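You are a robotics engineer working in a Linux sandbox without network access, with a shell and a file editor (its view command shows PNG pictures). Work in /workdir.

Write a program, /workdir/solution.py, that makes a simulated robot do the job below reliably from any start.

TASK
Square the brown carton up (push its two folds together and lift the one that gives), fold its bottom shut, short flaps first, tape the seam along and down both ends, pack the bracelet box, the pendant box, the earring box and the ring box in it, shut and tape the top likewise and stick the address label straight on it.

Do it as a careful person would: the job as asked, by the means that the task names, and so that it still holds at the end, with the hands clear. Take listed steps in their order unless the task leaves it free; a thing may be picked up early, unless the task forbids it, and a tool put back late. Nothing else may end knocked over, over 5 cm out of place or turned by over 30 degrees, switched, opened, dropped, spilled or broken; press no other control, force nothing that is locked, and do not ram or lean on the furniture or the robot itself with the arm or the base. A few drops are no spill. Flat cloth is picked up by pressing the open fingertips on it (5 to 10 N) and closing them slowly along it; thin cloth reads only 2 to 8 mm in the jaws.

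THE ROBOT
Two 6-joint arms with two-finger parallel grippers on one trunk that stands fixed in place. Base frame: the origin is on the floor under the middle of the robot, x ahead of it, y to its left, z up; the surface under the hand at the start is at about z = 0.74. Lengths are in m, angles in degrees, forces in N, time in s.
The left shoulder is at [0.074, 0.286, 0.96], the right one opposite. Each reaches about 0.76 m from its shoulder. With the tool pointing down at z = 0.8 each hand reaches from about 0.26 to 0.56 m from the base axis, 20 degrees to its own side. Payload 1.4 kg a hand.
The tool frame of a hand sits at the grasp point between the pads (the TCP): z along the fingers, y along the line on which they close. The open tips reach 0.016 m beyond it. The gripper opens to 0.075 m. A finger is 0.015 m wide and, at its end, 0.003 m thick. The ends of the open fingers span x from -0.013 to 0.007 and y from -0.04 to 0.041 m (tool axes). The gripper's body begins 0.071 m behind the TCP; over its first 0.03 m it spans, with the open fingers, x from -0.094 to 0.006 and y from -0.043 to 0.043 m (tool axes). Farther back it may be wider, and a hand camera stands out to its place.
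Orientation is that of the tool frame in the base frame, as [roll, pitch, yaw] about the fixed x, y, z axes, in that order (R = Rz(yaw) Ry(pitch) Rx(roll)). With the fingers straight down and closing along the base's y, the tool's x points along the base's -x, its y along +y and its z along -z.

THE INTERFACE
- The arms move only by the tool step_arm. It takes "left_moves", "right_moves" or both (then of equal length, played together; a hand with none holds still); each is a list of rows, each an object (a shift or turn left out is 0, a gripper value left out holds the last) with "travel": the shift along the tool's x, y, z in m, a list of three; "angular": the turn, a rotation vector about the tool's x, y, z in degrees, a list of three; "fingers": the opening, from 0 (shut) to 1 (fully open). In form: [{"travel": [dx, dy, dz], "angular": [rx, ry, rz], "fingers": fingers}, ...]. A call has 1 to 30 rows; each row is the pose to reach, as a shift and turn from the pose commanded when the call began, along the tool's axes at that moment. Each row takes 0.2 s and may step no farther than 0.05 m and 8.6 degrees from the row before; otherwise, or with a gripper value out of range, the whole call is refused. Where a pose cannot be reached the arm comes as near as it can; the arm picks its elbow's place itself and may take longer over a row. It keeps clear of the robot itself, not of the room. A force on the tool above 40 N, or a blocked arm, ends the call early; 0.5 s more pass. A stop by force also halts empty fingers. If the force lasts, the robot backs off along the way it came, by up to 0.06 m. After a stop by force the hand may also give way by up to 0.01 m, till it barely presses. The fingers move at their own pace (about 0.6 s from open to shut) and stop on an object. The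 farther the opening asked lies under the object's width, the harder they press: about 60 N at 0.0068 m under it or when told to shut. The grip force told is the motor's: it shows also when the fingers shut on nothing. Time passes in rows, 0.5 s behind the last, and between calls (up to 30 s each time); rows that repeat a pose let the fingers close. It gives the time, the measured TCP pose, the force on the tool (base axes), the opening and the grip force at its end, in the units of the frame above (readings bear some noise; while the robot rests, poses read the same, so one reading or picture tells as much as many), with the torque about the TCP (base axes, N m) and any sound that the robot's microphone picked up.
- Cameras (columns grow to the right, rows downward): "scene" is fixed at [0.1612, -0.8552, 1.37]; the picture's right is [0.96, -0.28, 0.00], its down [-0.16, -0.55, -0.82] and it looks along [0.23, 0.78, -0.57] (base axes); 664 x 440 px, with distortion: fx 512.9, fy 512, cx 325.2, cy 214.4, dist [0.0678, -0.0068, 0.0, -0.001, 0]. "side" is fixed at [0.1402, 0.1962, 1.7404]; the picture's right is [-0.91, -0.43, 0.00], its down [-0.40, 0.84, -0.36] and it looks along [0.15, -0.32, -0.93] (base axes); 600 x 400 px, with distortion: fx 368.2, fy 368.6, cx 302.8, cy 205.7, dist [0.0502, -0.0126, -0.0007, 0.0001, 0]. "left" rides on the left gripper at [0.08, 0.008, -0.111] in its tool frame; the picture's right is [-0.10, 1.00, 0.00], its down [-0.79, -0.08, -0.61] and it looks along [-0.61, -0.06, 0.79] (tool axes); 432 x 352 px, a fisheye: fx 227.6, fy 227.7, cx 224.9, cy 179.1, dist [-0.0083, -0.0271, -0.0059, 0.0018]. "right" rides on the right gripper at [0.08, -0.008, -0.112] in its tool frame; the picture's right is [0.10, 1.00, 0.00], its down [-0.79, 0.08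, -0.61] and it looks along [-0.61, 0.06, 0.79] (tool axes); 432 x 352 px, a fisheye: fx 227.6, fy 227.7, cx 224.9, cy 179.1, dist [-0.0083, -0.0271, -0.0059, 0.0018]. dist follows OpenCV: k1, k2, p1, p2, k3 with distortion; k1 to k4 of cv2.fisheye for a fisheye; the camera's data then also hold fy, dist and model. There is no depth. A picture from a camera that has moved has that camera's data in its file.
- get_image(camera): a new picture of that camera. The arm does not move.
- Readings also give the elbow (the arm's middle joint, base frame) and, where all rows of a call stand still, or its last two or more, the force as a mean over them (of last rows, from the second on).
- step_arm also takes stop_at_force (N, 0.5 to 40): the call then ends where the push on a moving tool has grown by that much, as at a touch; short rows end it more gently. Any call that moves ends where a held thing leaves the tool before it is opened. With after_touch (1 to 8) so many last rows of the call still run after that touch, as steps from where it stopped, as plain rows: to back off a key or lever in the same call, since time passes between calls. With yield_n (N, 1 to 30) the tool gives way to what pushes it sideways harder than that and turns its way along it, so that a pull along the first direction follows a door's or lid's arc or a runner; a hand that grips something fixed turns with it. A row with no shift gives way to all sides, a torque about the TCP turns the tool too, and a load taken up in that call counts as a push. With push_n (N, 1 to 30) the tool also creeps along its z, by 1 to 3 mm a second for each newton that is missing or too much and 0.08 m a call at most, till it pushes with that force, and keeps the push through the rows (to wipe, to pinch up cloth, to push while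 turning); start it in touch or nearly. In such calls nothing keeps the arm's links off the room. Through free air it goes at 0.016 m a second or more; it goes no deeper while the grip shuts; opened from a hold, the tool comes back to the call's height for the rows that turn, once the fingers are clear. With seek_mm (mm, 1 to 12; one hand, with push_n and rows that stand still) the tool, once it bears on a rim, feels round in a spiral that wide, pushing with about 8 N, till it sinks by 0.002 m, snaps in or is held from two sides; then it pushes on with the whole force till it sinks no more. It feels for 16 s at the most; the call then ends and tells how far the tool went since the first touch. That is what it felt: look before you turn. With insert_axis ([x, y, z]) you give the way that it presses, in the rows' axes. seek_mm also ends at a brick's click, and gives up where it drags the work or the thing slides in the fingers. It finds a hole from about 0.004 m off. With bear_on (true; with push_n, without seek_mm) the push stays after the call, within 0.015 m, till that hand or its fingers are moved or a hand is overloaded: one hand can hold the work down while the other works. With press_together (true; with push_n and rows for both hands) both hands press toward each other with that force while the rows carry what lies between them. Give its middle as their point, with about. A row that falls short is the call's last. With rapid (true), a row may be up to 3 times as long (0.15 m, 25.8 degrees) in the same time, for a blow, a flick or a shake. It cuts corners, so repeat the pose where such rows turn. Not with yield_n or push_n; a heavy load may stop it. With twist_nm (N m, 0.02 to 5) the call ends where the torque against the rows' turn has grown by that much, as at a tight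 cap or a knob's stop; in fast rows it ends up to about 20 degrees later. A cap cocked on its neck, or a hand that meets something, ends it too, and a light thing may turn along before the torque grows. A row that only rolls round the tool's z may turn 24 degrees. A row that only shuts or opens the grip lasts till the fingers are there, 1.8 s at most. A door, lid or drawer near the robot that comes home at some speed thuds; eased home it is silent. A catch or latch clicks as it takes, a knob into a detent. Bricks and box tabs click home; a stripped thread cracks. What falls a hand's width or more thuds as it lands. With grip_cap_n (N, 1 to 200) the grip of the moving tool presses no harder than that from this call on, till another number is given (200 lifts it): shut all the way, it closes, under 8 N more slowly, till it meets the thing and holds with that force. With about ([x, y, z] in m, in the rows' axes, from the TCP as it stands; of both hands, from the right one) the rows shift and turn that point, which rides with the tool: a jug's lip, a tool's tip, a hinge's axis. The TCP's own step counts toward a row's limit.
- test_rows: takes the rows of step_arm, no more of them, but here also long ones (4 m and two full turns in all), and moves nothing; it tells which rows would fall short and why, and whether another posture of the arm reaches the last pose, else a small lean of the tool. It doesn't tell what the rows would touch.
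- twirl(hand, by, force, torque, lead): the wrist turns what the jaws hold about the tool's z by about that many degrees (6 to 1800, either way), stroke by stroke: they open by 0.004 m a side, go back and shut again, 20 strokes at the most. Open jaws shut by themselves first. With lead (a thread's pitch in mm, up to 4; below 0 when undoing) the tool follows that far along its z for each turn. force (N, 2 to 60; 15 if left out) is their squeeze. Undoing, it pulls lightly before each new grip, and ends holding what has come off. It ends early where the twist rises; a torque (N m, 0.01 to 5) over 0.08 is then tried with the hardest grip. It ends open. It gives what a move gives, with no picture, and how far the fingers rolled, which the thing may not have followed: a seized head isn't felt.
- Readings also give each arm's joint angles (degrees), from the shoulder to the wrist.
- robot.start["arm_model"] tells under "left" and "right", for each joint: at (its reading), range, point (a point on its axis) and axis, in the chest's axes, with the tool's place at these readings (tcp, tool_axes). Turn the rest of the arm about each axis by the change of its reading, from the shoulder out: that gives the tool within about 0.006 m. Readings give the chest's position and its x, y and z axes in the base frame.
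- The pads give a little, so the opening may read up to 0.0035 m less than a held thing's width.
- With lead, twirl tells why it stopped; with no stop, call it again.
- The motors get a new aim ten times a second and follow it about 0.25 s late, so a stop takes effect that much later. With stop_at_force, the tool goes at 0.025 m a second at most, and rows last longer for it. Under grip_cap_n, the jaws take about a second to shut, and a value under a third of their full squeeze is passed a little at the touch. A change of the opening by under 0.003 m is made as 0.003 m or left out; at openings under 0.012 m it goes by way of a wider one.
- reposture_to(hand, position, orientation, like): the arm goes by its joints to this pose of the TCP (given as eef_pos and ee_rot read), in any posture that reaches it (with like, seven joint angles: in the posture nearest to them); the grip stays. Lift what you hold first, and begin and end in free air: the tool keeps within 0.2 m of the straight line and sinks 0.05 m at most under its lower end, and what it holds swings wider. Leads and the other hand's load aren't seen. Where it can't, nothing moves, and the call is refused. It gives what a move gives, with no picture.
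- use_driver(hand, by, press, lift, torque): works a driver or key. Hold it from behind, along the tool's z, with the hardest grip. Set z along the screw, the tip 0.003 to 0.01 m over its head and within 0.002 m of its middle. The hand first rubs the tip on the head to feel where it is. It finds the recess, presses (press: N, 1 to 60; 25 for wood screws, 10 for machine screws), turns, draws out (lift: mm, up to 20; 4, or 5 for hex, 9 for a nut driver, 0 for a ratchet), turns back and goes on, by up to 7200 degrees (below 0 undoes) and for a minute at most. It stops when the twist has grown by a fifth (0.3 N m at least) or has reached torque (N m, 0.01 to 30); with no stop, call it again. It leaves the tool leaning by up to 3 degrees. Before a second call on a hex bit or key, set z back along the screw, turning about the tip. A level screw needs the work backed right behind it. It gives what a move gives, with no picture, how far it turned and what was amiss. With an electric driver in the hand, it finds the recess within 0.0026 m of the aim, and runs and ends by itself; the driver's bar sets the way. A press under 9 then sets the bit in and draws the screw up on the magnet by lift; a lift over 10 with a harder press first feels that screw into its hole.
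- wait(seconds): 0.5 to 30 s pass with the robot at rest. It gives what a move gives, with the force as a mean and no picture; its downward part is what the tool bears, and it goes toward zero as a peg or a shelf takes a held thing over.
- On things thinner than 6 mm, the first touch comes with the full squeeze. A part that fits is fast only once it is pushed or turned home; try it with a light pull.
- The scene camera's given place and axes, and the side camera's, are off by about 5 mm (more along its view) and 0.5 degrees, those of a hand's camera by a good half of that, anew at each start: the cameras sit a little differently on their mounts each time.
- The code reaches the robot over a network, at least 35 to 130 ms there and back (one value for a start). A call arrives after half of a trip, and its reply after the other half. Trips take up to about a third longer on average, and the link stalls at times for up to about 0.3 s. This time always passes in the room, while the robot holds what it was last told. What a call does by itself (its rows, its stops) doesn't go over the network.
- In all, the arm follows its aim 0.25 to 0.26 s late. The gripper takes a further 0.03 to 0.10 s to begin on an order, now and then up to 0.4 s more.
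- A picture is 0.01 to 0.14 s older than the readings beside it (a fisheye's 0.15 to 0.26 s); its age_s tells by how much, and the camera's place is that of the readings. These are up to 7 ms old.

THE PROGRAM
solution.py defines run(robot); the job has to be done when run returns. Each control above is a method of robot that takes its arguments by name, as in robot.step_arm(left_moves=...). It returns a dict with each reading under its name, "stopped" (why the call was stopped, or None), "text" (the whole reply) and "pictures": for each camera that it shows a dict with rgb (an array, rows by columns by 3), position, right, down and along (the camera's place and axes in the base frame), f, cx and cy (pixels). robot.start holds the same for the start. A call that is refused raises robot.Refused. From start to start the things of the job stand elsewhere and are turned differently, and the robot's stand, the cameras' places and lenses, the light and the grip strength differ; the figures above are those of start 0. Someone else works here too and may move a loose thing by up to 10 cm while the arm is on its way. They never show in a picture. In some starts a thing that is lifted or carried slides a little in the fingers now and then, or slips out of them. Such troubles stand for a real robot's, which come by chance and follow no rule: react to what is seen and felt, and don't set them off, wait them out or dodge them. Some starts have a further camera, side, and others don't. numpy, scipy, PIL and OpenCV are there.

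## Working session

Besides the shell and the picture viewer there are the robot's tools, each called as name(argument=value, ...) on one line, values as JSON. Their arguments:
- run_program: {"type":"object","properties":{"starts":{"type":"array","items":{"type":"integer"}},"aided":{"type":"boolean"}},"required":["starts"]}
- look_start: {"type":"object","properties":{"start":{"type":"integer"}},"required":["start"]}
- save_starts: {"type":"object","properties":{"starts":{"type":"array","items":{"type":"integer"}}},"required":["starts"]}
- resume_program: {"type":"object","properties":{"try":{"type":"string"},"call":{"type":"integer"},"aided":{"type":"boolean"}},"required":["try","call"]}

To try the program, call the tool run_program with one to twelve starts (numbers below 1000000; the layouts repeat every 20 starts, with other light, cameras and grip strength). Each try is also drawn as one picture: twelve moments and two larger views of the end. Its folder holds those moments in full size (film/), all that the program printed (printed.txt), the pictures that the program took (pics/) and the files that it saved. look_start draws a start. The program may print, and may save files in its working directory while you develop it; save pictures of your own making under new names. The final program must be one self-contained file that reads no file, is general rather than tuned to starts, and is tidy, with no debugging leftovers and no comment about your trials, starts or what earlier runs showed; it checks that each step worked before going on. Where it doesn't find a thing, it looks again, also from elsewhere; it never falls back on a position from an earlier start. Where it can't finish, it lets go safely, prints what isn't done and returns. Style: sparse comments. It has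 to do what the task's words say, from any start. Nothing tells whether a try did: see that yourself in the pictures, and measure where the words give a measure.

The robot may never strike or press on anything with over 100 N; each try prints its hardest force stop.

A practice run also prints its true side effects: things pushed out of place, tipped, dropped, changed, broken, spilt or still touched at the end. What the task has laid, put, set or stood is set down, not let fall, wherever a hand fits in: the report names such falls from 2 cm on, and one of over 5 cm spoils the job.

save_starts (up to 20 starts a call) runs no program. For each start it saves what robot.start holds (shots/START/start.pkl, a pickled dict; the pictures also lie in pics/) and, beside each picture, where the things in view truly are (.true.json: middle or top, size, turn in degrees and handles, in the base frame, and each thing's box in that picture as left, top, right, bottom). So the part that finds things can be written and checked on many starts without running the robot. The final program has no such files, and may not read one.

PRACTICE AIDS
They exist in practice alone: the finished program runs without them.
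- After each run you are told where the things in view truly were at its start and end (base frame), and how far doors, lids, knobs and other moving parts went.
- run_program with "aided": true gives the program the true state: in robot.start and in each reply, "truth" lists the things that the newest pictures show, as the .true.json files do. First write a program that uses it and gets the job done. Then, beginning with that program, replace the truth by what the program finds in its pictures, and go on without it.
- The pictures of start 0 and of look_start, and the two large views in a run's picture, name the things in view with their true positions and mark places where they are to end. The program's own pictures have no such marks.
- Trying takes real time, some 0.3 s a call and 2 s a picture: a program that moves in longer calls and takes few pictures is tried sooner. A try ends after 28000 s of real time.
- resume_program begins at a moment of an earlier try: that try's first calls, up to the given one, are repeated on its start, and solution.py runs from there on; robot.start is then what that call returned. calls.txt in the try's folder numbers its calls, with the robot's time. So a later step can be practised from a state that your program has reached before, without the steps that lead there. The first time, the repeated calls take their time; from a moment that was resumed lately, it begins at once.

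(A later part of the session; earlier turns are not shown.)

```bash
cd /workdir && cat src/folding.py src/taping.py src/labelling.py src/job.py
```

```text
FINE = skin(hand_shape(0.003), 0.008)
NEAR, RIGHT, FAR, LEFT = range(4)


def sprung(angle):
    """Where a flap comes to rest after it was held at an angle."""
    return 0.68 * (angle - 16.5)


def hinge(S, k, angle=0.0):
    """Frame of flap k of the mouth S: x along its crease, z along the flap."""
    R = turn(Z, 90 * k)
    return S @ frame(R @ turn(X, -angle), R @ (vec(0, -0.10175, -0.004) if k % 2 else vec(0, -0.07175, 0)))


def flap(S, k, angle=0.0):
    return solid(hinge(S, k, angle) @ frame(p=(0, 0, FLAP / 2)), (LONG, WIDE)[k % 2] - 0.005, BOARD, FLAP)


def wall(S, k):
    return solid(hinge(S, k) @ frame(p=(0, 0, -0.08)), (LONG, WIDE)[k % 2], BOARD, 0.16)


def edge_grip(s, lean, side):
    return tool((s, 0, FLAP - 0.014), turn(Y, lean) @ -Z, side * turn(Y, lean) @ X)


def easiest(room, poses, free, what):
    """Of some paths for either hand, which leave free room at the carton, the one that leaves the most room in all."""
    poses, free = poses[free > 0], free[free > 0]
    require(len(poses), f'there is no room to {what}')
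    gaps = [np.minimum(room.ease(hand, poses, 0.03, room.solids('carton')).min(1), free) for hand in HANDS]
    return choose([{hand: poses[g.argmax()]} for hand, g in zip(HANDS, gaps)], [g.max() for g in gaps], what)


def pinch_flap(room, plan):
    arms = room.arms
    carton, paths = room.approach('carton', plan, 0.03)
    (hand, path), = paths.items()
    arms.go(**{hand: path[1]}, speed=0.1)
    arms.grip(hand, 0)
    require(arms.holds(hand, BOARD), 'the flap was missed')
    return carton, hand, path


def bend(room, k):
    """Takes flap k by its edge and turns it inwards; a long flap is pressed down so that it gets past the short ones."""
    arms, most = room.arms, 52 if k % 2 else 80

    def plan(carton):
        S, folds, reach = carton.mouth, carton.folds, (LONG, WIDE)[k % 2] / 2 - 0.016
        grips = np.array([edge_grip(s, lean, side) for s in np.linspace(-reach, reach, 9) for lean in range(-90, 91, 10) for side in (1, -1)
                          if (abs(lean) <= 50 if k % 2 else abs(lean) >= 50 and s * np.sign(lean) == reach)])
        angles = np.r_[folds[k], np.linspace(folds[k], most, 7), sprung(most), sprung(most)]
        poses = np.array([hinge(S, k, a) for a in angles]) @ grips[:, None]
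        poses[:, 0, :3, 3] += 0.05 * Z
        poses[:, -1, :3, 3] += 0.04 * hinge(S, k, sprung(most))[:3, 2] + 0.015 * Z - 0.03 * poses[:, -1, :3, 2]
        shut = carried(poses, FINE)
        beside = [flap(S, j, folds[j]) for j in range(4) if (j - k) % 2] + [wall(S, j) for j in range(4)]
        free = np.min([gap_to(shut[:, :7], beside).min((1, 2)), gap_to(shut, [flap(S, (k + 2) % 4, folds[k - 2])]).min((1, 2)) - 0.008,
                       gap_to(carried(hinge(S, k) @ grips, hand_skin(0.03, 0.049)), [flap(S, k)]).min(-1)], axis=0)
        return easiest(room, poses, 1.5 * free, 'fold a flap')

    carton, hand, path = pinch_flap(room, plan)
    heavy = k % 2 == 0 and min(carton.folds[1::2]) < 84
    for T, force in zip(path[2:8], (6, 18, 18, 12, 6, 6) if heavy else [6] * 6):
        arms.go(**{hand: T}, speed=0.05, spin=15, hold=7 if force == 18 else 1, push={hand: -force * Z})
    folded = close(arms.pose(hand), path[7], 0.015, 10)
    arms.go(**{hand: path[8]}, speed=0.05, spin=20, push={hand: 0 * Z})
    arms.grip(hand, 0.03)
    arms.go(**{hand: path[9]}, speed=0.1)
    require(folded, 'the flap does not fold')
    room.things['carton'] = carton.folded({k: sprung(most) - 5 * (k % 2 == 0)})


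def push_plan(room, carton, hand, k, most):
    """Poses in which two fingertips, coming down outside a short flap, push it over."""
    S, start = carton.mouth, min(carton.folds[k], 70)
    styles = [(first, last, aside) for first in (5, 15, 25, 35) for last in (38, 44) for aside in (-16, -8, 0, 8, 16)]
    paths = []
    for first, last, aside in styles:
        path = []
        for angle in np.r_[start - 15, np.linspace(start, most, 8)]:
            lean = np.interp(angle, (20, 80, 110, 150), (first, last, last, 24))
            R = hinge(S, k)[:3, :3] @ turn(Y, np.interp(angle, (20, 80), (aside, 0))) @ turn(X, lean)
            T, H = tool((0, 0, 0), R @ -Z, R @ -Y), hinge(S, k, angle)
            tips, touch = at(T, [(-0.006, 0, 0.016), (0.007, 0, 0.016)]), np.interp(angle, (25, 90), (0.056, 0.045))
            path.append(shifted(T, at(H, (0, -BOARD / 2, touch)) - tips[(tips @ H[:3, 1]).argmax()]))
        paths.append([shifted(path[0], 0.05 * Z)] + path)
    gaps = room.ease(hand, np.array(paths), 0.04, room.solids('carton') + [flap(S, NEAR), flap(S, FAR)]).min(1)
    return choose(paths, np.minimum(gaps, 0.012) + [first / 20000 - abs(aside) / 4000 for first, _, aside in styles], 'push the flaps in')


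def fold_pair(room):
    """Pushes both short flaps far in at once, so that the carton stays between the hands and the flaps stay down."""
    arms, empty = room.arms, room.things['carton'].height == HIGH
    most = 162 if empty else 156
    carton, paths = room.approach('carton', lambda c: {h: push_plan(room, c, h, k, most) for h, k in zip(HANDS, (LEFT, RIGHT))}, 0.04)
    arms.go(**{h: p[1] for h, p in paths.items()}, speed=0.1, hold=1)
    arms.correct(*HANDS)
    for i in range(3, 10):
        arms.go(**{h: p[i] for h, p in paths.items()}, speed=0.04, hold=1)
    arms.wait(15)
    folded = all(arms.pose(h)[2, 3] < p[7][2, 3] for h, p in paths.items())
    arms.go(**{h: p[8] for h, p in paths.items()}, speed=0.05)
    arms.go(**{h: [p[7], p[6], p[5], shifted(p[5], 0.05 * Z)] for h, p in paths.items()}, speed=0.08)
    room.things['carton'] = carton.folded(dict.fromkeys((LEFT, RIGHT), 88 if empty else 78))
    require(folded, 'the short flaps do not go in')


def slide(room, station):
    """Takes a long flap by its edge and slides the standing carton to a station."""
    arms = room.arms

    def plan(carton):
        S, folds, goal = carton.mouth, carton.folds, carton.moved(station).mouth
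        grips = np.array([edge_grip(s, lean, side) for s in np.linspace(-0.08, 0.08, 5) for lean in range(-70, 71, 10) for side in (1, -1)])
        poses, free = [], []
        for k in (NEAR, FAR):
            card = [flap(S, j, folds[j]) for j in range(4) if j != k] + [wall(S, j) for j in range(4)]
            held = hinge(S, k, folds[k]) @ grips
            free.append(np.minimum(gap_to(carried(held, hand_skin(0.03, 0.049)), [flap(S, k, folds[k])]).min(-1),
                                   gap_to(carried(held, hand_skin(0.03)), card).min(-1)))
            poses.append(np.array([hinge(blend(S, goal, s), k, folds[k]) @ frame(p=Z * 0.05 * (i in (0, 6)))
                                   for i, s in enumerate((0, 0, 0.25, 0.5, 0.75, 1, 1))]) @ grips[:, None])
        poses, free = np.concatenate(poses), np.concatenate(free)
        poses[:, (0, -1), :3, 3] += 0.025 * Z - 0.02 * poses[:, (0, -1), :3, 2]
        return easiest(room, poses, 2 * free * (free > 0.003), 'slide the carton')

    for _ in range(3):
        if close(room.things['carton'].T, station, 0.016, 7):
            return
        carton, hand, path = pinch_flap(room, plan)
        arms.go(**{hand: path[2:-1]}, speed=0.06, spin=20, hold=1)
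        room.things['carton'] = carton.moved(station)
        arms.grip(hand, 0.03)
        arms.go(**{hand: path[-1]}, speed=0.1, hold=1)
        room.see('carton', hand)
    require(close(room.things['carton'].T, station, 0.025, 10), 'the carton does not slide to its place')
ROLLER = vec(0.141, -0.05, 0.029)
HANDLE = tool((-0.05, -0.018, 0.027), turn(Y, -18) @ -Z, X)


def gun_pose(S, x, z, tilt):
    """The gun's pose, with its roller at (x, z) of the mouth S and its length tilted from the way it goes."""
    R = turn(Y, tilt) @ np.column_stack([-X, -Z, -Y])
    return S @ frame(R, vec(x, 0, z) - R @ ROLLER)


def stroke_poses(S):
    return np.array([gun_pose(S, *p) for p in ((0.135, -0.055, -65), (0.06, 0.014, -85), (0, 0.014, -102), (-0.05, 0.014, -118),
                                               (-0.09, 0.014, -132), (-0.116, -0.056, -137), (-0.17, -0.05, -115))])


def take_gun(room):
    """Picks the gun up by its handle; the jaws turn it a little where the wrist cannot roll far enough."""

    def plan(gun):
        angles = np.arange(-24, 25, 4)
        poses = np.array([gun.T @ frame(turn(Z, a) @ HANDLE[:3, :3], HANDLE[:3, 3]) for a in angles])[:, None].repeat(3, 1)
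        poses[:, :2, :3, 3] -= poses[:, :2, :3, 2] * vec(0.09, 0.02)[:, None]
        gaps = np.minimum(room.ease('right', poses, 0.06, room.solids('tape gun')).min(1), 0.008)
        return dict(right=choose(poses, gaps - np.abs(angles) / 5000, 'take the tape gun'))

    arms = room.arms
    gun, paths = room.approach('tape gun', plan, 0.06)
    _, near, pose = paths['right']
    arms.go(right=near, speed=0.1, hold=1)
    arms.settle('right')
    arms.go(right=pose, speed=0.04, hold=1)
    arms.grip('right', 0)
    require(arms.holds('right', 0.022), 'the tape gun was missed')
    room.attach('right', gun, HANDLE)
    room.stations['tape gun'] = pose
    arms.load['right'] = 6.5, at(inv(HANDLE), (0.03, 0, 0.029))
    arms.go(right=shifted(pose, 0.12 * Z), speed=0.08, hold=1)


def return_gun(room):
    arms, pose = room.arms, room.stations['tape gun']
    room.travel('right', shifted(pose, 0.1 * Z), rate=25)
    arms.go(right=shifted(pose, 0.02 * Z), speed=0.08, hold=1)
    arms.settle('right')
    arms.go(right=pose, speed=0.03, hold=1)
    room.detach('right')
    arms.press(right=0)
    arms.grip('right', 0.06)
    arms.go(right=shifted(pose, -0.09 * pose[:3, 2]), speed=0.1, hold=1)


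def straddle(S, z):
    return fingertip(S, (-0.035, 0, z), turn(Y, -35) @ -Z, -X)


def shut_long_flaps(room):
    """Brings the left fingers down astride both half-bent flaps, and holds them shut."""
    arms = room.arms
    carton, _ = room.approach('carton', lambda c: dict(left=[straddle(c.mouth, 0.095)]), 0.075)
    S = carton.mouth
    arms.go(left=straddle(S, 0.08), hold=1)
    arms.settle('left')
    for z, opening, force in ((0.04, 0.075, 0), (0.025, 0.05, 5), (0.002, 0.03, 10), (0.002, 0.03, 20)):
        arms.go(left=straddle(S, z), speed=0.05, hold=1, fingers=opening, push=dict(left=-force * Z))
    require(arms.pose('left')[2, 3] < straddle(S, 0.016)[2, 3], 'the long flaps do not shut')
    room.things['carton'] = carton.folded(dict.fromkeys(range(4), 90))
    room.glimpse('carton', 'left')


def hold_aside(room, S):
    """Moves the left hand to press on the far flap, clear of the gun's way."""
    arms = room.arms
    turns = [turn(Z, bearing) @ turn(Y, -lean) @ turn(Z, roll)
             for bearing in range(-90, -44, 15) for lean in (50, 60, 70, 80) for roll in range(-180, 180, 30)]
    poses = np.array([[fingertip(S, (x, 0.056, z), R @ -Z, R @ -X) for z in (0.03, 0.007)] for R in turns for x in (0, 0.025)])
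    right = [s for T in stroke_poses(S)[1:-1] @ HANDLE for s in room.arm('right', arms.solve('right', T)[0], 0.022)]
    gaps = room.ease('left', poses, 0.0, room.solids('carton') + right, room.things['carton'].bulk(), 0.03).min(1)
    above, pose = choose(poses, gaps, 'hold the carton')
    arms.press(left=0)
    arms.go(left=shifted(arms.told('left'), 0.05 * Z), speed=0.08)
    room.travel('left', above, 0.0)
    arms.settle('left')
    arms.go(left=pose, speed=0.04, hold=1)
    arms.press(left=20)


class Stroke:
    """Guides the gun's roller in short steps round the mouth S, making up for what it lags."""

    def __init__(self, arms, S, grip):
        self.arms, self.S, self.grip, self.lead = arms, S, grip, np.zeros(3)

    def step(self, x, z, tilt, force, steered, speed=0.03, hold=0):
        """Force (along, up) is pressed with; steered tells in which of the two the roller's place is corrected."""
        S, aside = self.S, 0.004
        gun = shifted(gun_pose(S, x, z, tilt), S[:3, :3] @ (self.lead + aside * Y))
        T, force = gun @ self.grip, S[:3, :3] @ vec(force[0], 0, force[1])
        self.arms.go(right=T, speed=speed, spin=20, hold=hold, push=dict(right=np.r_[force, np.cross(at(gun, ROLLER) - T[:3, 3], force)]))
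        miss = vec(x, aside, z) - at(inv(S) @ self.arms.pose('right') @ inv(self.grip), ROLLER)
        self.lead = np.clip(self.lead + 0.45 * miss * (steered[0], 1, steered[1]), -0.025, 0.025)

    def stuck(self):
        """How often tape was heard to come off the roll since the last call, and whether it was heard to part."""
        sounds, self.arms.heard = ' '.join(self.arms.heard), []
        return sounds.count('rip'), 'snap' in sounds

    def up_the_wall(self):
        self.step(0.135, -0.055, -65, (0, 0), (0, 0), 0.06, 2)
        self.arms.settle('right')
        self.lead[:] = 0
        self.stuck()
        self.step(0.116, -0.055, -65, (-8, 0), (0, 0), hold=3)
        for z in (-0.045, -0.035, -0.025, -0.015, -0.007):
            self.step(0.116, z, -65, (-8, 0), (0, 0.6))
        require(self.stuck()[0], 'the tape does not take')
        for x, z, tilt in ((0.116, -0.005, -65), (0.118, 0.017, -68), (0.1, 0.019, -72), (0.088, 0.015, -75)):
            self.step(x, z, tilt, (0, 0), (z > 0, z > 0))
        self.lead[2] = 0
        for x, force in ((0.087, 5), (0.085, 12), (0.078, 12), (0.069, 12), (0.06, 12)):
            self.step(x, 0.013, -85 + 300 * (x - 0.06), (0, -force), (1, 0), 0.02, 1)

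    def along_the_top(self):
        for x in np.arange(0.05, -0.091, -0.01):
            self.step(x, 0.013, np.interp(x, (-0.09, 0.06), (-132, -85)), (0, -12), (1, 0))
        for x, z in ((-0.091, 0.013), (-0.105, 0.017), (-0.121, 0.011), (-0.121, -0.004), (-0.118, -0.014)):
            self.step(x, z, -135, (0, 0), (1, x < -0.1))
        rips, parted = self.stuck()
        return rips > 5 and not parted

    def down_and_cut(self):
        self.lead[0] = 0
        self.step(-0.116, -0.015, -136, (4, 0), (0, 1), 0.02, 1)
        for z in (-0.016, -0.024, -0.032, -0.04, -0.048, -0.056):
            self.step(-0.116, z, -137, (8, 0), (0, 1), 0.02, 1)
        rips, parted = self.stuck()
        for tilt in (-128, -120, -113):
            if not parted:
                self.step(-0.118, -0.056, tilt, (8, 0), (0, 1), 0.02)
                parted = self.stuck()[1]
        for x, z in ((-0.12, -0.056), (-0.135, -0.056), (-0.15, -0.05), (-0.17, -0.03), (-0.18, 0)):
            self.step(x, z, -120, (0, 0), (0, 1))
        return rips > 0


def tape(room):
    arms = room.arms
    take_gun(room)
    room.travel('right', gun_pose(room.things['carton'].mouth, 0.16, -0.03, -68) @ HANDLE, rate=25)
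    shut_long_flaps(room)
    require(arms.holds('right', 0.022), 'the tape gun has slipped')
    room.seen_grip('right')
    stroke = Stroke(arms, room.things['carton'].mouth, HANDLE)
    stroke.up_the_wall()
    hold_aside(room, stroke.S)
    whole = stroke.along_the_top() & stroke.down_and_cut()
    arms.press(left=0)
    arms.go(left=shifted(arms.told('left'), 0.04 * Z), speed=0.08)
    room.park(['left'])
    return_gun(room)
    room.park()
    require(whole, 'the tape has not stuck all the way')
    require(min(room.see('carton').folds[::2]) > 80, 'the flaps have not stayed shut')
def pinch(pitch, aside, side):
    """Tool pose, seen from the label's face, with one finger over and one under its free end."""
    return fingertip(np.eye(4), (-0.035, 0, 0), turn(Z, aside) @ turn(Y, pitch) @ X, side * turn(Z, aside) @ Y)


def label_place(carton):
    """Lengthwise in the middle of the far long flap."""
    return carton.mouth @ frame(p=(0, 0.037, 0.002))


def peel(room):
    arms, styles = room.arms, [(aside, side) for aside in (-15, 0, -30, 15) for side in (1, -1)]
    way = [(-0.05, 0, 0.02), (0, 0, 0), (0, 0, 0.015), (0, 0, 0.04), (-0.01, 0, 0.07), (-0.03, 0, 0.1)]
    chosen = []

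    def plan(label):
        room.things['feeder'] = Feeder('feeder', label.T)
        face, goal = label.T @ frame(p=label.height * Z), label_place(room.things['carton'])
        poses = np.array([[face @ shifted(pinch(15, *s), d) for d in way] for s in styles])
        laying = np.array([[goal @ shifted(pinch(30, *s), d) for d in ((0, 0, 0.09), (0, 0, 0.006), (-0.07, 0, 0.06))] for s in styles])
        gaps = np.minimum(room.ease('left', poses, 0.03, room.solids('label')).min(1), 0.008)
        gaps = np.minimum(gaps, room.ease('left', laying, 0.012, room.solids('label', 'carton')).min(1))
        chosen[:] = choose(styles, gaps, 'take the label')
        return dict(left=poses[styles.index(tuple(chosen))])

    room.see('label')
    _, paths = room.approach('label', plan, 0.03)
    path = paths['left']
    arms.go(left=path[1], speed=0.04, hold=1)
    arms.settle('left')
    arms.grip('left', 0)
    for T in path[2:]:
        arms.go(left=T, speed=0.04, hold=1)
    ahead = at(arms.pose('left') @ inv(pinch(25, *chosen)), block((-0.01, 0.005, 0.02), (-0.015, 0, 0.015), (0,)))
    require(tint_at(room.pictures('left'), 'label', ahead) > 0.25, 'the label has not come off')
    room.attach('left', Label(np.eye(4), 0.001), pinch(30, *chosen))


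def stick(room):
    """Lays the label on the carton, holds it with the right hand while the left lets go, and dabs it down."""
    arms, grip = room.arms, room.held['left'][1]
    carton, _ = room.approach('carton', lambda c: dict(left=[shifted(label_place(c) @ grip, 0.09 * Z)]), None)
    place = label_place(carton)
    dab = lambda x, z: fingertip(place, (x, 0, z), (-0.3, 0.5, -1), (0.6, -1, 0))
    for z in (0.05, 0.03, 0.015, 0.006):
        arms.go(left=shifted(place @ grip, z * Z), speed=0.03, hold=1)
        if z > 0.04:
            arms.settle('left')
    room.travel('right', dab(0.03, 0.05), 0.0)
    arms.settle('right')
    arms.go(right=dab(0.03, 0.002), speed=0.04, hold=1)
    arms.press(right=8)
    arms.grip('left', 0.012)
    room.detach('left')
    room.things['label'] = Label(carton.T @ inv(carton.mouth) @ place @ frame(p=-0.002 * Z), carton.height + 0.003)
    arms.go(left=place @ shifted(grip, vec(-0.04, 0, 0.012)), speed=0.03, hold=1)
    arms.go(left=place @ shifted(grip, vec(-0.07, 0, 0.06)), speed=0.08)
    room.park(['left'])
    for x in (0.005, -0.02, -0.04, None):
        arms.press(right=0)
        arms.go(right=shifted(arms.told('right'), 0.025 * Z), speed=0.06, hold=1)
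        if x is not None:
            arms.go(right=[dab(x, 0.02), dab(x, 0.002)], speed=0.04, hold=1)
            arms.press(right=8)
    room.park()


def put_label(room):
    if 'left' not in room.held and room.things['label'].height == FEEDER:
        peel(room)
    if 'left' in room.held:
        stick(room)
    carton = room.see('carton')
    label = fit(room.things['label'], room.pictures(every=True), [])
    there = inv(carton.T) @ label.T
    require(label.colour > 0.3 and np.abs(there[:2, 3]).max() < 0.06, 'the label is not on the carton')
    require(abs(wrap(yaw_of(there), 180)) < 10, 'the label is not straight')
def plan_stations(room):
    """Chooses where the carton is to stand for folding, packing and taping."""
    fixed, foot = room.solids('carton', *BOXES), skin(Standing(np.eye(4), LOW).extent())
    moves = block(np.arange(-0.02, 0.081, 0.01), np.arange(-0.08, 0.121, 0.01), (0,))
    cost = np.linalg.norm(moves, axis=1) / 12
    for name, x, y, yaw in (('folding', 0.39, -0.15, -90), ('packing', 0.4, -0.15, -65), ('taping', 0.4, -0.17, -40)):
        spots = np.array([shifted(on_table(x, y, yaw), d) for d in moves])
        pts = carried(spots, foot)
        gaps = np.minimum(room.inside(pts).min(-1), gap_to(pts, fixed).min(-1) - 0.025)
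        if name == 'taping':
            lying = landing(np.eye(4))
            guns = spots[:, None] @ np.concatenate([stroke_poses(frame(p=height * Z)) for height in (HIGH, LOW)])
            gaps = np.min([gaps, gap_to(carried(spots @ lying.T, skin(lying.extent())), fixed).min(-1) - 0.015,
                           room.arms.solve('right', guns @ HANDLE)[1].min(-1) / 250,
                           gap_to(carried(guns, skin(room.things['tape gun'].extent())), room.things['feeder'].bulk()).min((1, 2))], axis=0)
            for i in np.argsort(cost - np.minimum(gaps, 0.012))[:60]:
                gaps[i] = min(gaps[i], tipping_plan(room, spots[i], fixed)[0]) + 1
            gaps -= 1
        room.stations[name] = choose(spots, np.minimum(gaps, 0.012) - cost + 0.01, 'stand the carton')


def station_zone(room):
    """Blocks round the places that the carton takes up at and between its stations."""
    folding, packing, taping = (room.stations[name] for name in ('folding', 'packing', 'taping'))
    stands = [folding, packing, taping, blend(folding, taping, 0.5), blend(landing(taping).T, packing @ frame(turn(Z, 180)), 0.5)]
    return [solid(T, 0.215, 0.165, 0.3) for T in stands] + landing(taping).bulk()


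def back_off(room, hand):
    """Stops pressing, opens a hand that carries nothing, and draws it away from whatever it touches."""
    arms = room.arms
    arms.press(**{hand: 0})
    if hand not in room.held:
        arms.grip(hand, min(arms.width(hand) + 0.02, 0.075))
    T = arms.told(hand)
    ways = np.array([shifted(T, up * Z - back * T[:3, 2]) for up, back in ((0.07, 0), (0.05, 0.04), (0.02, 0.05), (0.03, 0), (0, 0.001))])
    gaps = room.ease(hand, ways, arms.width(hand), room.solids() + room.arm(other(hand)))
    arms.go(**{hand: ways[np.argmax(np.where(arms.solve(hand, ways)[1] > 0, gaps, -1))]}, speed=0.06, hold=1)


def recover(room):
    """Frees the hands after a step has gone wrong, and sets down what they carry, but for the label."""
    arms = room.arms
    for hand, (thing, _) in list(room.held.items()):
        if thing.name != 'label' and arms.width(hand) < 0.012:
            room.detach(hand)
    for hand in HANDS:
        for action in (lambda: back_off(room, hand), lambda: arms.resync(hand)):
            with suppress(Failed, arms.robot.Refused):
                action()
    for hand, (thing, grip) in list(room.held.items()):
        if thing.name == 'tape gun':
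            room.park(['left'])
            return_gun(room)
        elif thing.name in BOXES:
            places = free_places(room, thing, station_zone(room))[0]
            places = np.concatenate([places, places @ frame(turn(Z, 180))])
            put(room, hand, choose(places, reachable(room, hand, places @ grip, thing), f'put the {thing.name} down'))
    room.park()


def attempt(room, step, *arguments, tries=3):
    for left in reversed(range(tries)):
        try:
            return step(room, *arguments)
        except (Failed, room.arms.robot.Refused) as trouble:
            print(f'{step.__name__}: {trouble}')
            with suppress(Failed, room.arms.robot.Refused):
                recover(room)
            if not left:
                raise Failed(trouble)


def fold_shut(room):
    attempt(room, slide, room.stations['folding'])
    for k in (RIGHT, LEFT):
        attempt(room, bend, k)
    attempt(room, fold_pair)
    attempt(room, slide, room.stations['folding'])
    for k in (FAR, NEAR):
        attempt(room, bend, k)
    attempt(room, slide, room.stations['taping'])


def prepare(room):
    attempt(room, take_stock)
    plan_stations(room)


def square_up(room):
    attempt(room, square)
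    attempt(room, stand_up, room.stations['folding'], False)


def turn_over(room):
    attempt(room, tip_over)
    attempt(room, stand_up, room.stations['packing'], True)


STEPS = [('find the things', prepare), ('square the carton up', square_up),
         ('fold the bottom shut', fold_shut), ('tape the bottom', lambda room: attempt(room, tape)),
         ('turn the carton over', turn_over),
         *[(f'pack the {name}', lambda room, name=name: attempt(room, pack, name, tries=4)) for name in BOXES],
         ('fold the top shut', fold_shut), ('tape the top', lambda room: attempt(room, tape)),
         ('stick the label on', lambda room: attempt(room, put_label))]


def run(robot):
    room = Bench(Arms(robot))
    for i, (_, step) in enumerate(STEPS):
        try:
            step(room)
        except Failed as trouble:
            print(f'Stopped, as {trouble}. Not done: ' + ', '.join(name for name, _ in STEPS[i:]) + '.')
            return
    print('The carton is packed, taped and labelled.')
```

```bash
cd /workdir && cat dry.py && ls src_old
```

```text
import pickle, sys, time, builtins, traceback, faulthandler, os
os.environ['OMP_NUM_THREADS']=os.environ['OPENBLAS_NUM_THREADS']='1'
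faulthandler.dump_traceback_later(560, exit=True)
for _p in open('/workdir/PARTS').read().split(): exec(compile(open(f'/workdir/src/{_p}.py').read(),f'/workdir/src/{_p}.py','exec'))
np.set_printoptions(precision=3,suppress=True,linewidth=200)
LAY=pickle.load(open('/workdir/layouts.pkl','rb'))
def start(i): return pickle.load(open(f'/workdir/shots/{i}/start.pkl','rb'))
def true_things(i):
    import glob,json
    T={}
    for f in glob.glob(f'/workdir/shots/{i}/pics/*.true.json'):
        for t in json.load(open(f))['things']: T[t['name']]=t
    return T
LOG=[]; V='-v' in sys.argv
def where():
    f=sys._getframe(2); names=[]
    while f:
        n=f.f_code.co_name
        if f.f_code.co_filename[13:-3] in ('boxes','squaring','turning','folding','taping','labelling','job') and n[0]!='<' and n not in('attempt','run'): names.append(n)
        f=f.f_back
    return names[0] if names else '?'
class Dry(Arms):
    def __init__(s,r):
        s.w=dict.fromkeys(HANDS,0.075); s.t=0; s.q=None; super().__init__(r); s.q=dict(s.aim)
    def joints(s,h): return s.q[h] if s.q else Arms.joints(s,h)
    def width(s,h): return s.w[h]
    def holds(s,h,t): s.w[h]=t; return True
    def wait(s,t=0.5): s.t+=t
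    def resync(s,h): pass
    def play(s,paths,fingers=None,push=None,**o):
        n=max(map(len,paths.values())); s.t+=0.2*n+0.6
        if fingers: s.w.update(fingers)
        for i in range(0,n):
            for h,p in paths.items(): s.aim[h]=s.q[h]=p[min(i,len(p)-1)]
            if i%3==0 or i==n-1:
                for h in paths:
                    own=[t.name for t in ROOM.things.values() if t.name=='carton']
                    g=ROOM.gaps(h,s.q[h][None],s.w[h],ROOM.arm(other(h)),behind=0.03)[0]
                    if g<-0.002: LOG.append(f'!{where()}:{h[0]}{g*1e3:.0f}')
_choose=choose
def choose(o,g,what):
    m=np.max(g) if len(g) else -1
    if V or m<0.004: LOG.append(f'[{what} {m*1e3:.0f}]')
    return _choose(o,g,what)
Bench.see=lambda s,n,*h,instead=(): s.things[n]
Bench.glimpse=lambda s,n,*h: True
Bench.seen_grip=lambda s,h: s.held[h][1]
Bench.pictures=lambda s,*h,every=False: []
in_carton=lambda r,n: True
Stroke.stuck=lambda s:(9,False)
_tint_at=tint_at; tint_at=lambda v,n,p: 1.0 if p.ndim==2 else TABLEMAP
def fit(t,*a): t.colour=1; return t
for _n in ('relay','drag'):
    def _w(f):
        def g(room,*a,**k):
            r=f(room,*a,**k); n=a[0] if f.__name__=='relay' else 'carton'
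            LOG.append(f"{f.__name__}:{n[:3]}{room.things[n].T[:2,3].round(2)}"); return r
        return g
    globals()[_n]=_w(globals()[_n])
def load(i):
    global ROOM,TABLEMAP
    class R0: start=globals()['start'](i); Refused=KeyError
    ROOM=room=Bench(Dry(R0)); L=LAY[i]; TABLEMAP=L['table']; T=true_things(i)
    room.arms.swing(**PARK)
    room.things={'carton':Lying(L['carton'],2),'tape gun':Gun('tape gun',L['tape gun']),'label':Label(L['label'],FEEDER),'feeder':Feeder('feeder',L['label'])}
    for n,z in BOXES.items():
        t=T.get(n); room.things[n]=Box(n,on_table(*t['centre'][:2],t['yaw']+90*(t['size'][1]>t['size'][0])) if t else L[n],z)
    room.map_table([]); return room
if __name__=='__main__':
  for i in [int(a) for a in sys.argv[1:] if a.isdigit()]:
    room=load(i); LOG.clear(); t0=time.time(); F=room.things['carton'].T
    print=lambda *a: LOG.append('<'+' '.join(map(str,a))+'>')
    try:
        plan_stations(room); LOG.append(' '.join(str(T[:2,3].round(2)) for T in room.stations.values()))
        for name,step in STEPS[1:]: step(room)
    except Failed as e: LOG.append('FAILED '+name)
    except Exception: LOG.append(traceback.format_exc()[-700:])
    out=[]
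    for l in LOG:
        if l[0]=='!' and out and out[-1].split(':')[0]==l.split(':')[0]: out[-1]=max(out[-1],l,key=lambda s:int(s.split('-')[-1]))
        elif l not in out[-6:]: out.append(l)
    builtins.print(i,F[:2,3].round(2),f'sim {room.arms.t:.0f}s cpu {time.time()-t0:.0f}s',*out,flush=True)
arms.py
base.py
carton.py
dev.py
folding.py
packing.py
room.py
survey.py
taping.py
turning.py
vision.py
x.py
y.py
```

```bash
cd /workdir && cat src_old/turning.py src_old/carton.py && cat src_old/dev.py
```

```text
HALF = vec(0.1035, 0.1195, 0.0735)
SHUT = 0.04975


def resting(R, xy, ends, lift=0.0):
    """Pose of the carton's middle when it is turned by R and its lowest edge is lift above the table."""
    corners = block((-HALF[0], HALF[0]), ends, (-HALF[2], HALF[2])) @ R.T
    return frame(R, (*xy[:2], TABLE + lift - corners[:, 2].min()))


def rolled(U, degrees, edge):
    """U tipped away from the robot about an edge that runs along its x."""
    hinge = frame(p=(0, *edge))
    return U @ hinge @ frame(turn(X, -degrees)) @ inv(hinge)


def hull(U, ends):
    return [around(U, block((-HALF[0], HALF[0]), ends, (-HALF[2], HALF[2])))]


def stand_up(room, U, depth, place):
    """Takes the carton, which lies open towards -y of U, by its upper flap and stands it at place (x, y, yaw)."""
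    arms = room.arms
    ends, edge = (-HALF[1], depth), (depth, -HALF[2])
    first = rolled(U, 15, edge)
    last = resting(turn(Z, place[2]) @ turn(X, -90), place, ends)
    way = [first] + [resting(T[:3, :3], T[:2, 3], ends, 0.016) for T in (blend(first, last, s) for s in np.linspace(0.12, 1, 8))]
    parts = {n: solid(frame(p=(0, 0, -HALF[2])) @ T, *size) for n, (T, size) in plates().items()}
    held = [parts.pop('back bottom flap'), parts.pop('back wall')]
    grips = np.array([tool((a, -0.104, 0.0717), turn(Z, yaw) @ Y, side * turn(Z, yaw) @ X)
                      for a in np.arange(-0.06, 0.061, 0.015) for yaw in range(-60, 61, 10) for side in (1, -1)])
    free = np.minimum(gap_to(carried(grips, hand_skin(0.03)), parts.values()).min(-1),
                      gap_to(carried(grips, hand_skin(0.03, 0.049)), held).min(-1))
    grips, free = grips[free > 0.006], free[free > 0.006]
    poses = np.array([first] * 2 + way + [last, last]) @ grips[:, None]
    poses[:, :2, :3, 3] = (U @ grips)[:, None, :3, 3]
    poses[:, 0, :3, 3] += 0.06 * (U[:3, :3] @ -grips[:, :3, 2].T).T + 0.008 * Z
    poses[:, -1, :3, 3] += 0.05 * Z - 0.02 * poses[:, -1, :3, 2]
    scores = {hand: np.minimum(room.ease(hand, poses, 0.03, room.solids('carton')).min(1), 2.5 * free) for hand in HANDS}
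    hand = max(HANDS, key=lambda h: scores[h].max())
    path = list(poses[scores[hand].argmax()])
    print('stand_up', hand, round(scores[hand].max(), 3), grips[scores[hand].argmax()][:3, 2:].T)
    room.things['carton'] = hull(U, ends)
    room.travel(hand, path[0], 0.03)
    arms.go(**{hand: path[0]}, hold=1)
    arms.correct(hand)
    arms.go(**{hand: path[1]}, speed=0.1); st(arms, 'in'); snap(arms, 'side'); carton_truth(arms)
    arms.go(**{hand: path[2]}, speed=0.06)
    arms.grip(hand, 0); st(arms, 'grip'); carton_truth(arms)
    arms.go(**{hand: path[3:-2]}, speed=0.12, spin=25, hold=1); st(arms, 'up'); carton_truth(arms)
    arms.go(**{hand: path[-2]}, speed=0.03, hold=1); st(arms, 'down'); carton_truth(arms)
    arms.grip(hand, 0.03)
    arms.go(**{hand: path[-1]}, speed=0.1)
    room.things['carton'] = hull(last, ends)
    room.park(hand)


def tube(S):
    return S @ frame(turn(X, -90), (0, 0, -0.048))


def tip_plan(room, hand, S):
    """Poses in which two fingertips, pressed on the carton's top, draw it over its near edge and let it slide down."""
    pivot = S @ frame(p=(0, -HALF[2], TABLE - S[2, 3]))
    touch = vec(0, 0.024, S[2, 3] - TABLE)
    spots = [touch + 0.03 * Z] + [turn(X, a) @ touch for a in (0, 10, 20, 29, 37)] + [(0, -0.085, 0.125), (0, -0.09, 0.095), (0, -0.13, 0.12)]
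    turns = [turn(X, lean) for lean in (45, 40, 50, 35, 55)]
    poses = np.array([[fingertip(pivot, p, R @ -Z, side * R @ Y) for p in spots] for R in turns for side in (1, -1)])
    gaps = np.minimum(room.ease(hand, poses, 0.055, room.solids('carton')).min(1), 0.02)
    print('   tip', hand, np.round(gaps, 3))
    return gaps.max(), list(poses[gaps.argmax()])


def tip_over(room, S):
    arms = room.arms
    plans = {hand: tip_plan(room, hand, S) for hand in HANDS}
    hand = max(HANDS, key=lambda h: plans[h][0])
    path = plans[hand][1]
    room.travel(hand, path[0], 0.055)
    arms.go(**{hand: blend(path[0], path[1], 0.5)}, speed=0.05, hold=1)
    arms.settle(hand)
    arms.go(**{hand: path[1]}, speed=0.04, hold=2, push={hand: -4 * Z})
    for T, force in zip(path[2:], (4, 4, 3, 2, 0, 0, 0)):
        arms.go(**{hand: T}, speed=0.04, push={hand: -force * Z}); st(arms, 'tip', [hand]); carton_truth(arms)
    room.things['carton'] = [solid(S @ frame(p=(0, -0.06, -0.09)), 0.22, 0.2, 0.16)]
    room.park(hand)


def drag_plan(room, hand, spots):
    """Poses in which a shut fingertip comes down on the first of some spots and passes the others; with the room left."""
    bearing = np.degrees(np.arctan2(*(spots[0] - room.arms.kin[hand].points[0])[1::-1]))
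    turns = [turn(Z, bearing + aside) @ turn(Y, -lean) @ turn(Z, roll)
             for aside in (-40, -20, 0, 20, 40) for lean in (10, 20, 30, 40) for roll in (-60, -30, 0, 30, 60)]
    spots = [spots[0] + 0.04 * Z, *spots, spots[-1] + 0.04 * Z]
    poses = np.array([[fingertip(np.eye(4), p, R @ -Z, R @ -X) for p in spots] for R in turns])
    return poses


def drag(room, T, goal, spots, force=4.0):
    """Slides the thing at T over the table to goal with two fingertips pressed on spots of it."""
    arms, paths, beside = room.arms, {}, []
    for hand, spot in zip(HANDS, spots):
        poses = drag_plan(room, hand, [at(blend(T, goal, s), spot) for s in np.linspace(0, 1, 5)])
        middle = at(T, np.mean(spots, 0)); out = unit(at(T, spot) - middle)
        gaps = np.minimum(room.ease(hand, poses, 0.0, room.solids('carton') + beside, room.things['carton'], 0.03).min(1),
                          ((carried(poses[:, 1], hand_skin(0.0)) - middle) @ out).min(-1))
        paths[hand] = list(poses[gaps.argmax()]); print('drag', hand, gaps.max(), paths[hand][1][:3, 2])
        beside = [s for P in paths[hand][1:-1:2] for s in room.arm(hand, arms.solve(hand, P)[0], 0.0)]
    for hand in HANDS:
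        room.travel(hand, paths[hand][0], 0.0)
    arms.go(**{h: shifted(p[1], 0.015 * Z) for h, p in paths.items()}, speed=0.06, hold=1)
    arms.settle(*HANDS)
    arms.go(**{h: p[1] for h, p in paths.items()}, speed=0.04, hold=1)
    arms.go(**{h: p[1] for h, p in paths.items()}, hold=2, push=dict.fromkeys(HANDS, -force * Z)); st(arms, 'on'); carton_truth(arms)
    for i in range(2, 6):
        arms.go(**{h: p[i] for h, p in paths.items()}, speed=0.04); st(arms, 'drag'); carton_truth(arms)
    arms.go(**{h: p[5] for h, p in paths.items()}, hold=1, push=dict.fromkeys(HANDS, 0 * Z))
    arms.go(**{h: p[6] for h, p in paths.items()}, speed=0.08); carton_truth(arms)
LONG, WIDE, FLAP, BOARD = 0.2, 0.14, 0.0715, 0.0035
WALLS = ('front', 'right', 'back', 'left')


def plates(skew=90.0, bottom=(0, 0, 0, 0), top=(0, 0, 0, 0)):
    """Pose and size of each wall and flap, seen from the front wall: x along it, y towards the top, z inwards."""
    out, corner = {}, vec(-LONG / 2, 0, BOARD)
    for i, name in enumerate(WALLS):
        length, half = ((LONG, 0.048), (WIDE, 0.044))[i % 2]
        R = turn(Y, -(skew * (i % 2) + 180 * (i // 2)))
        wall = frame(R, corner + R @ vec(length / 2, 0, -BOARD / 2))
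        corner = corner + R[:, 0] * length
        out[name + ' wall'] = wall, vec(length, 2 * half, BOARD)
        for end, side, folds in (('bottom', -1, bottom), ('top', 1, top)):
            hinge = frame(turn(X, side * folds[i]), (0, side * half, 0))
            out[f'{name} {end} flap'] = wall @ hinge @ frame(p=(0, side * FLAP / 2, 0)), vec(length - 0.005, FLAP, BOARD)
    return out

import pickle as _pk
np.set_printoptions(precision=4, suppress=True, linewidth=200)
CAM = {'right': frame(np.array([[0.10, 1.0, 0.0], [-0.79, 0.08, -0.61], [-0.61, 0.06, 0.79]]).T, (0.08, -0.008, -0.112)),
       'left': frame(np.array([[-0.10, 1.0, 0.0], [-0.79, -0.08, -0.61], [-0.61, -0.06, 0.79]]).T, (0.08, 0.008, -0.111))}
for _h in CAM: CAM[_h][:3, :3] = Rot.from_matrix(CAM[_h][:3, :3]).as_matrix()


def truth(A):
    return {t['name'].replace('brown carton ', ''): t for t in A.reply.get('truth', [])}


def st(A, tag='', hands=HANDS):
    s = f"[{A.reply['time']:.1f}] {tag} stop={A.reply['stopped']}"
    for h in hands:
        d = A.pose(h)[:3, 3] - A.told(h)[:3, 3]
        s += f" | {h[0]} p{np.round(A.pose(h)[:3,3],3)} lag{np.round(d*1000).astype(int)} {apart(A.pose(h),A.told(h))[1]:.1f}d F{np.round(A.force(h)).astype(int)} w{A.width(h)*1000:.1f}"
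    for k in A.reply:
        if 'sound' in k or 'hear' in k or 'micro' in k: s += f" {k}:{A.reply[k]}"
    print(s)


def look_pose(hand, target, dist, direction, up):
    """tool pose whose camera looks at target along direction"""
    a = unit(direction); d = unit(-np.asarray(up, float) + a * np.dot(up, a))
    return frame(np.column_stack([np.cross(d, a), d, a]), np.asarray(target) - a * dist) @ inv(CAM[hand])


def watchdog(seconds):
    import faulthandler
    faulthandler.dump_traceback_later(seconds, exit=True)


class Counted:
    def __init__(self, robot, calls=0):
        self._r, self.calls, self.start, self.Refused = robot, calls, robot.start, robot.Refused
    def __getattr__(self, name):
        f = getattr(self._r, name)
        def g(**kw):
            self.calls += 1
            r = f(**kw)
            if name != 'get_image':
                odd = [l for l in r['text'].split('\n') if not l.startswith(('time', 'left_', 'right_', 'chest', 'left joints', 'right joints', 'truth', 'stops so far')) and l.strip()]
                if odd: print('   TEXT', self.calls, ' / '.join(odd)[:400])
            return r
        return g


def checkpoint(A, name, **extra):
    A.wait(0.5)
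    d = {k: v for k, v in A.__dict__.items() if k not in ('robot', 'kin')}
    d['kin'] = {h: k.__dict__ for h, k in A.kin.items()}
    _pk.dump((d, extra, A.robot.calls), open(f'ck_{name}.pkl', 'wb'))
    print('CHECKPOINT', name, 'call', A.robot.calls)


def restore(robot, run, name):
    import glob
    d, extra, calls = _pk.load(open(glob.glob(f'/workdir/runs/{run}*/ck_{name}.pkl')[0], 'rb'))
    A = Arms.__new__(Arms); A.__dict__.update(d); A.robot = Counted(robot, calls)
    A.kin = {}
    A.__dict__.setdefault('push', {h: np.zeros(6) for h in HANDS})
    A.__dict__.setdefault('trim', {h: np.zeros(6) for h in HANDS})
    A.__dict__.setdefault('load', dict.fromkeys(HANDS, (0.0, Z)))
    A.__dict__.setdefault('drag', {h: DRAG.copy() for h in HANDS})
    s0 = _pk.load(open('/workdir/shots/0/start.pkl', 'rb'))
    for h, k in d['kin'].items():
        A.kin[h] = Kinematics(s0['arm_model'][h], vec(0, 0, 0.96))
        if 'neck' in k: A.kin[h].__dict__.update(k)
    return A, extra


def angles(A):
    T = truth(A)
    s = ' '.join(f"{''.join(w[0] if w != 'back' else 'k' for w in n.split())}={t['now']:.0f}" for n, t in sorted(T.items()) if 'now' in t)
    c = T.get('brown carton')
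    print('   ', s, '' if c is None else (c['centre'], c['yaw'], c['tilt']))


_LOG = open('log.txt', 'a', buffering=1) if '/runs/' in __import__('os').getcwd() else None
def print(*a, **k):
    __import__('builtins').print(*a, **k, file=_LOG)


def flat_truth(A):
    T=truth(A); c=vec(*T['inside']['top']); yaw=T['inside']['yaw']
    c=c+turn(Z,yaw)@Y*0.042
    return on_table(c[0],c[1],yaw)


def tip(F, p, z, x):
    T = F @ tool(p, z, x)
    return shifted(T, -0.016 * T[:3, 2])


def snap(A, *cams):
    for c in cams or ('scene', 'side'):
        A.look(c)




def gun_truth(A):
    t = truth(A).get('red tape gun')
    print('    gun', None if t is None else {k: v for k, v in t.items() if k not in ('name', 'box')})


def carton_truth(A, show=True):
    T = truth(A)
    skew = T['right wall']['now'] if 'right wall' in T else T['left wall']['now'] if 'left wall' in T else 180 - T['back wall']['now']
    f = {e: [T.get(f'{w} {e} flap', {}).get('now', np.nan) for w in WALLS] for e in ('bottom', 'top')}
    M = plates(skew, np.nan_to_num(f['bottom']), np.nan_to_num(f['top'])); M['brown carton'] = M['front wall']
    names = [n for n in M if n in T]
    a = np.array([M[n][0][:3, 3] for n in names]); b = np.array([T[n]['centre'] for n in names])
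    R = Rot.align_vectors(b - b.mean(0), a - a.mean(0))[0].as_matrix()
    F = frame(R, b.mean(0) - R @ a.mean(0)); err = np.abs(at(F, a) - b).max()
    F = getattr(A, 'M', np.eye(4)) @ F
    if show: print(f"    carton c{np.round(at(F,(0,0,0.0735)),3)} rpy{np.round(Rot.from_matrix(F[:3,:3]).as_euler('xyz',degrees=True),1)} skew {skew:.0f} bot{f['bottom']} top{f['top']} n{len(names)} err{err*1000:.1f}")
    return F, skew


def centre_truth(A, show=True):
    F, t = carton_truth(A, show)
    return F @ frame(p=(0.07 * np.cos(np.radians(t)), 0, 0.0035 + 0.07 * np.sin(np.radians(t))))


def stand_truth(A, height):
    K = centre_truth(A); yaw = wrap(yaw_of(K) + 90, 180) - 90
    return frame(turn(Z, yaw), (*K[:2, 3], TABLE + height))


def shut_hull(S,h,up=0.0): return [solid(S@frame(p=(0,0,(up-h)/2)),0.207,0.147,h+up)]


def true_box(A, name):
    t = truth(A).get(name + ' box')
    if t is None: return None
    return getattr(A, 'M', np.eye(4)) @ frame(turn(Z, t['yaw'] + (90 if t['size'][1] > t['size'][0] else 0)), t['centre'])


def box_truth(A, foot):
    out = []
    try: K = inv(foot) @ centre_truth(A, False); out.append(f"carton {np.round(K[:2,3]*1000)} {wrap(yaw_of(K),180):.0f}")
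    except Exception: pass
    for n in BOXES:
        B = true_box(A, n)
        if B is not None and np.abs((inv(foot) @ B)[:2, 3]).max() < 0.11:
            B = inv(foot) @ B; out.append(f"{n} {np.round(B[:3,3]*1000)} y{wrap(yaw_of(B),180):.0f} t{truth(A)[n+' box']['tilt']}")
    print('    ', *out)
```

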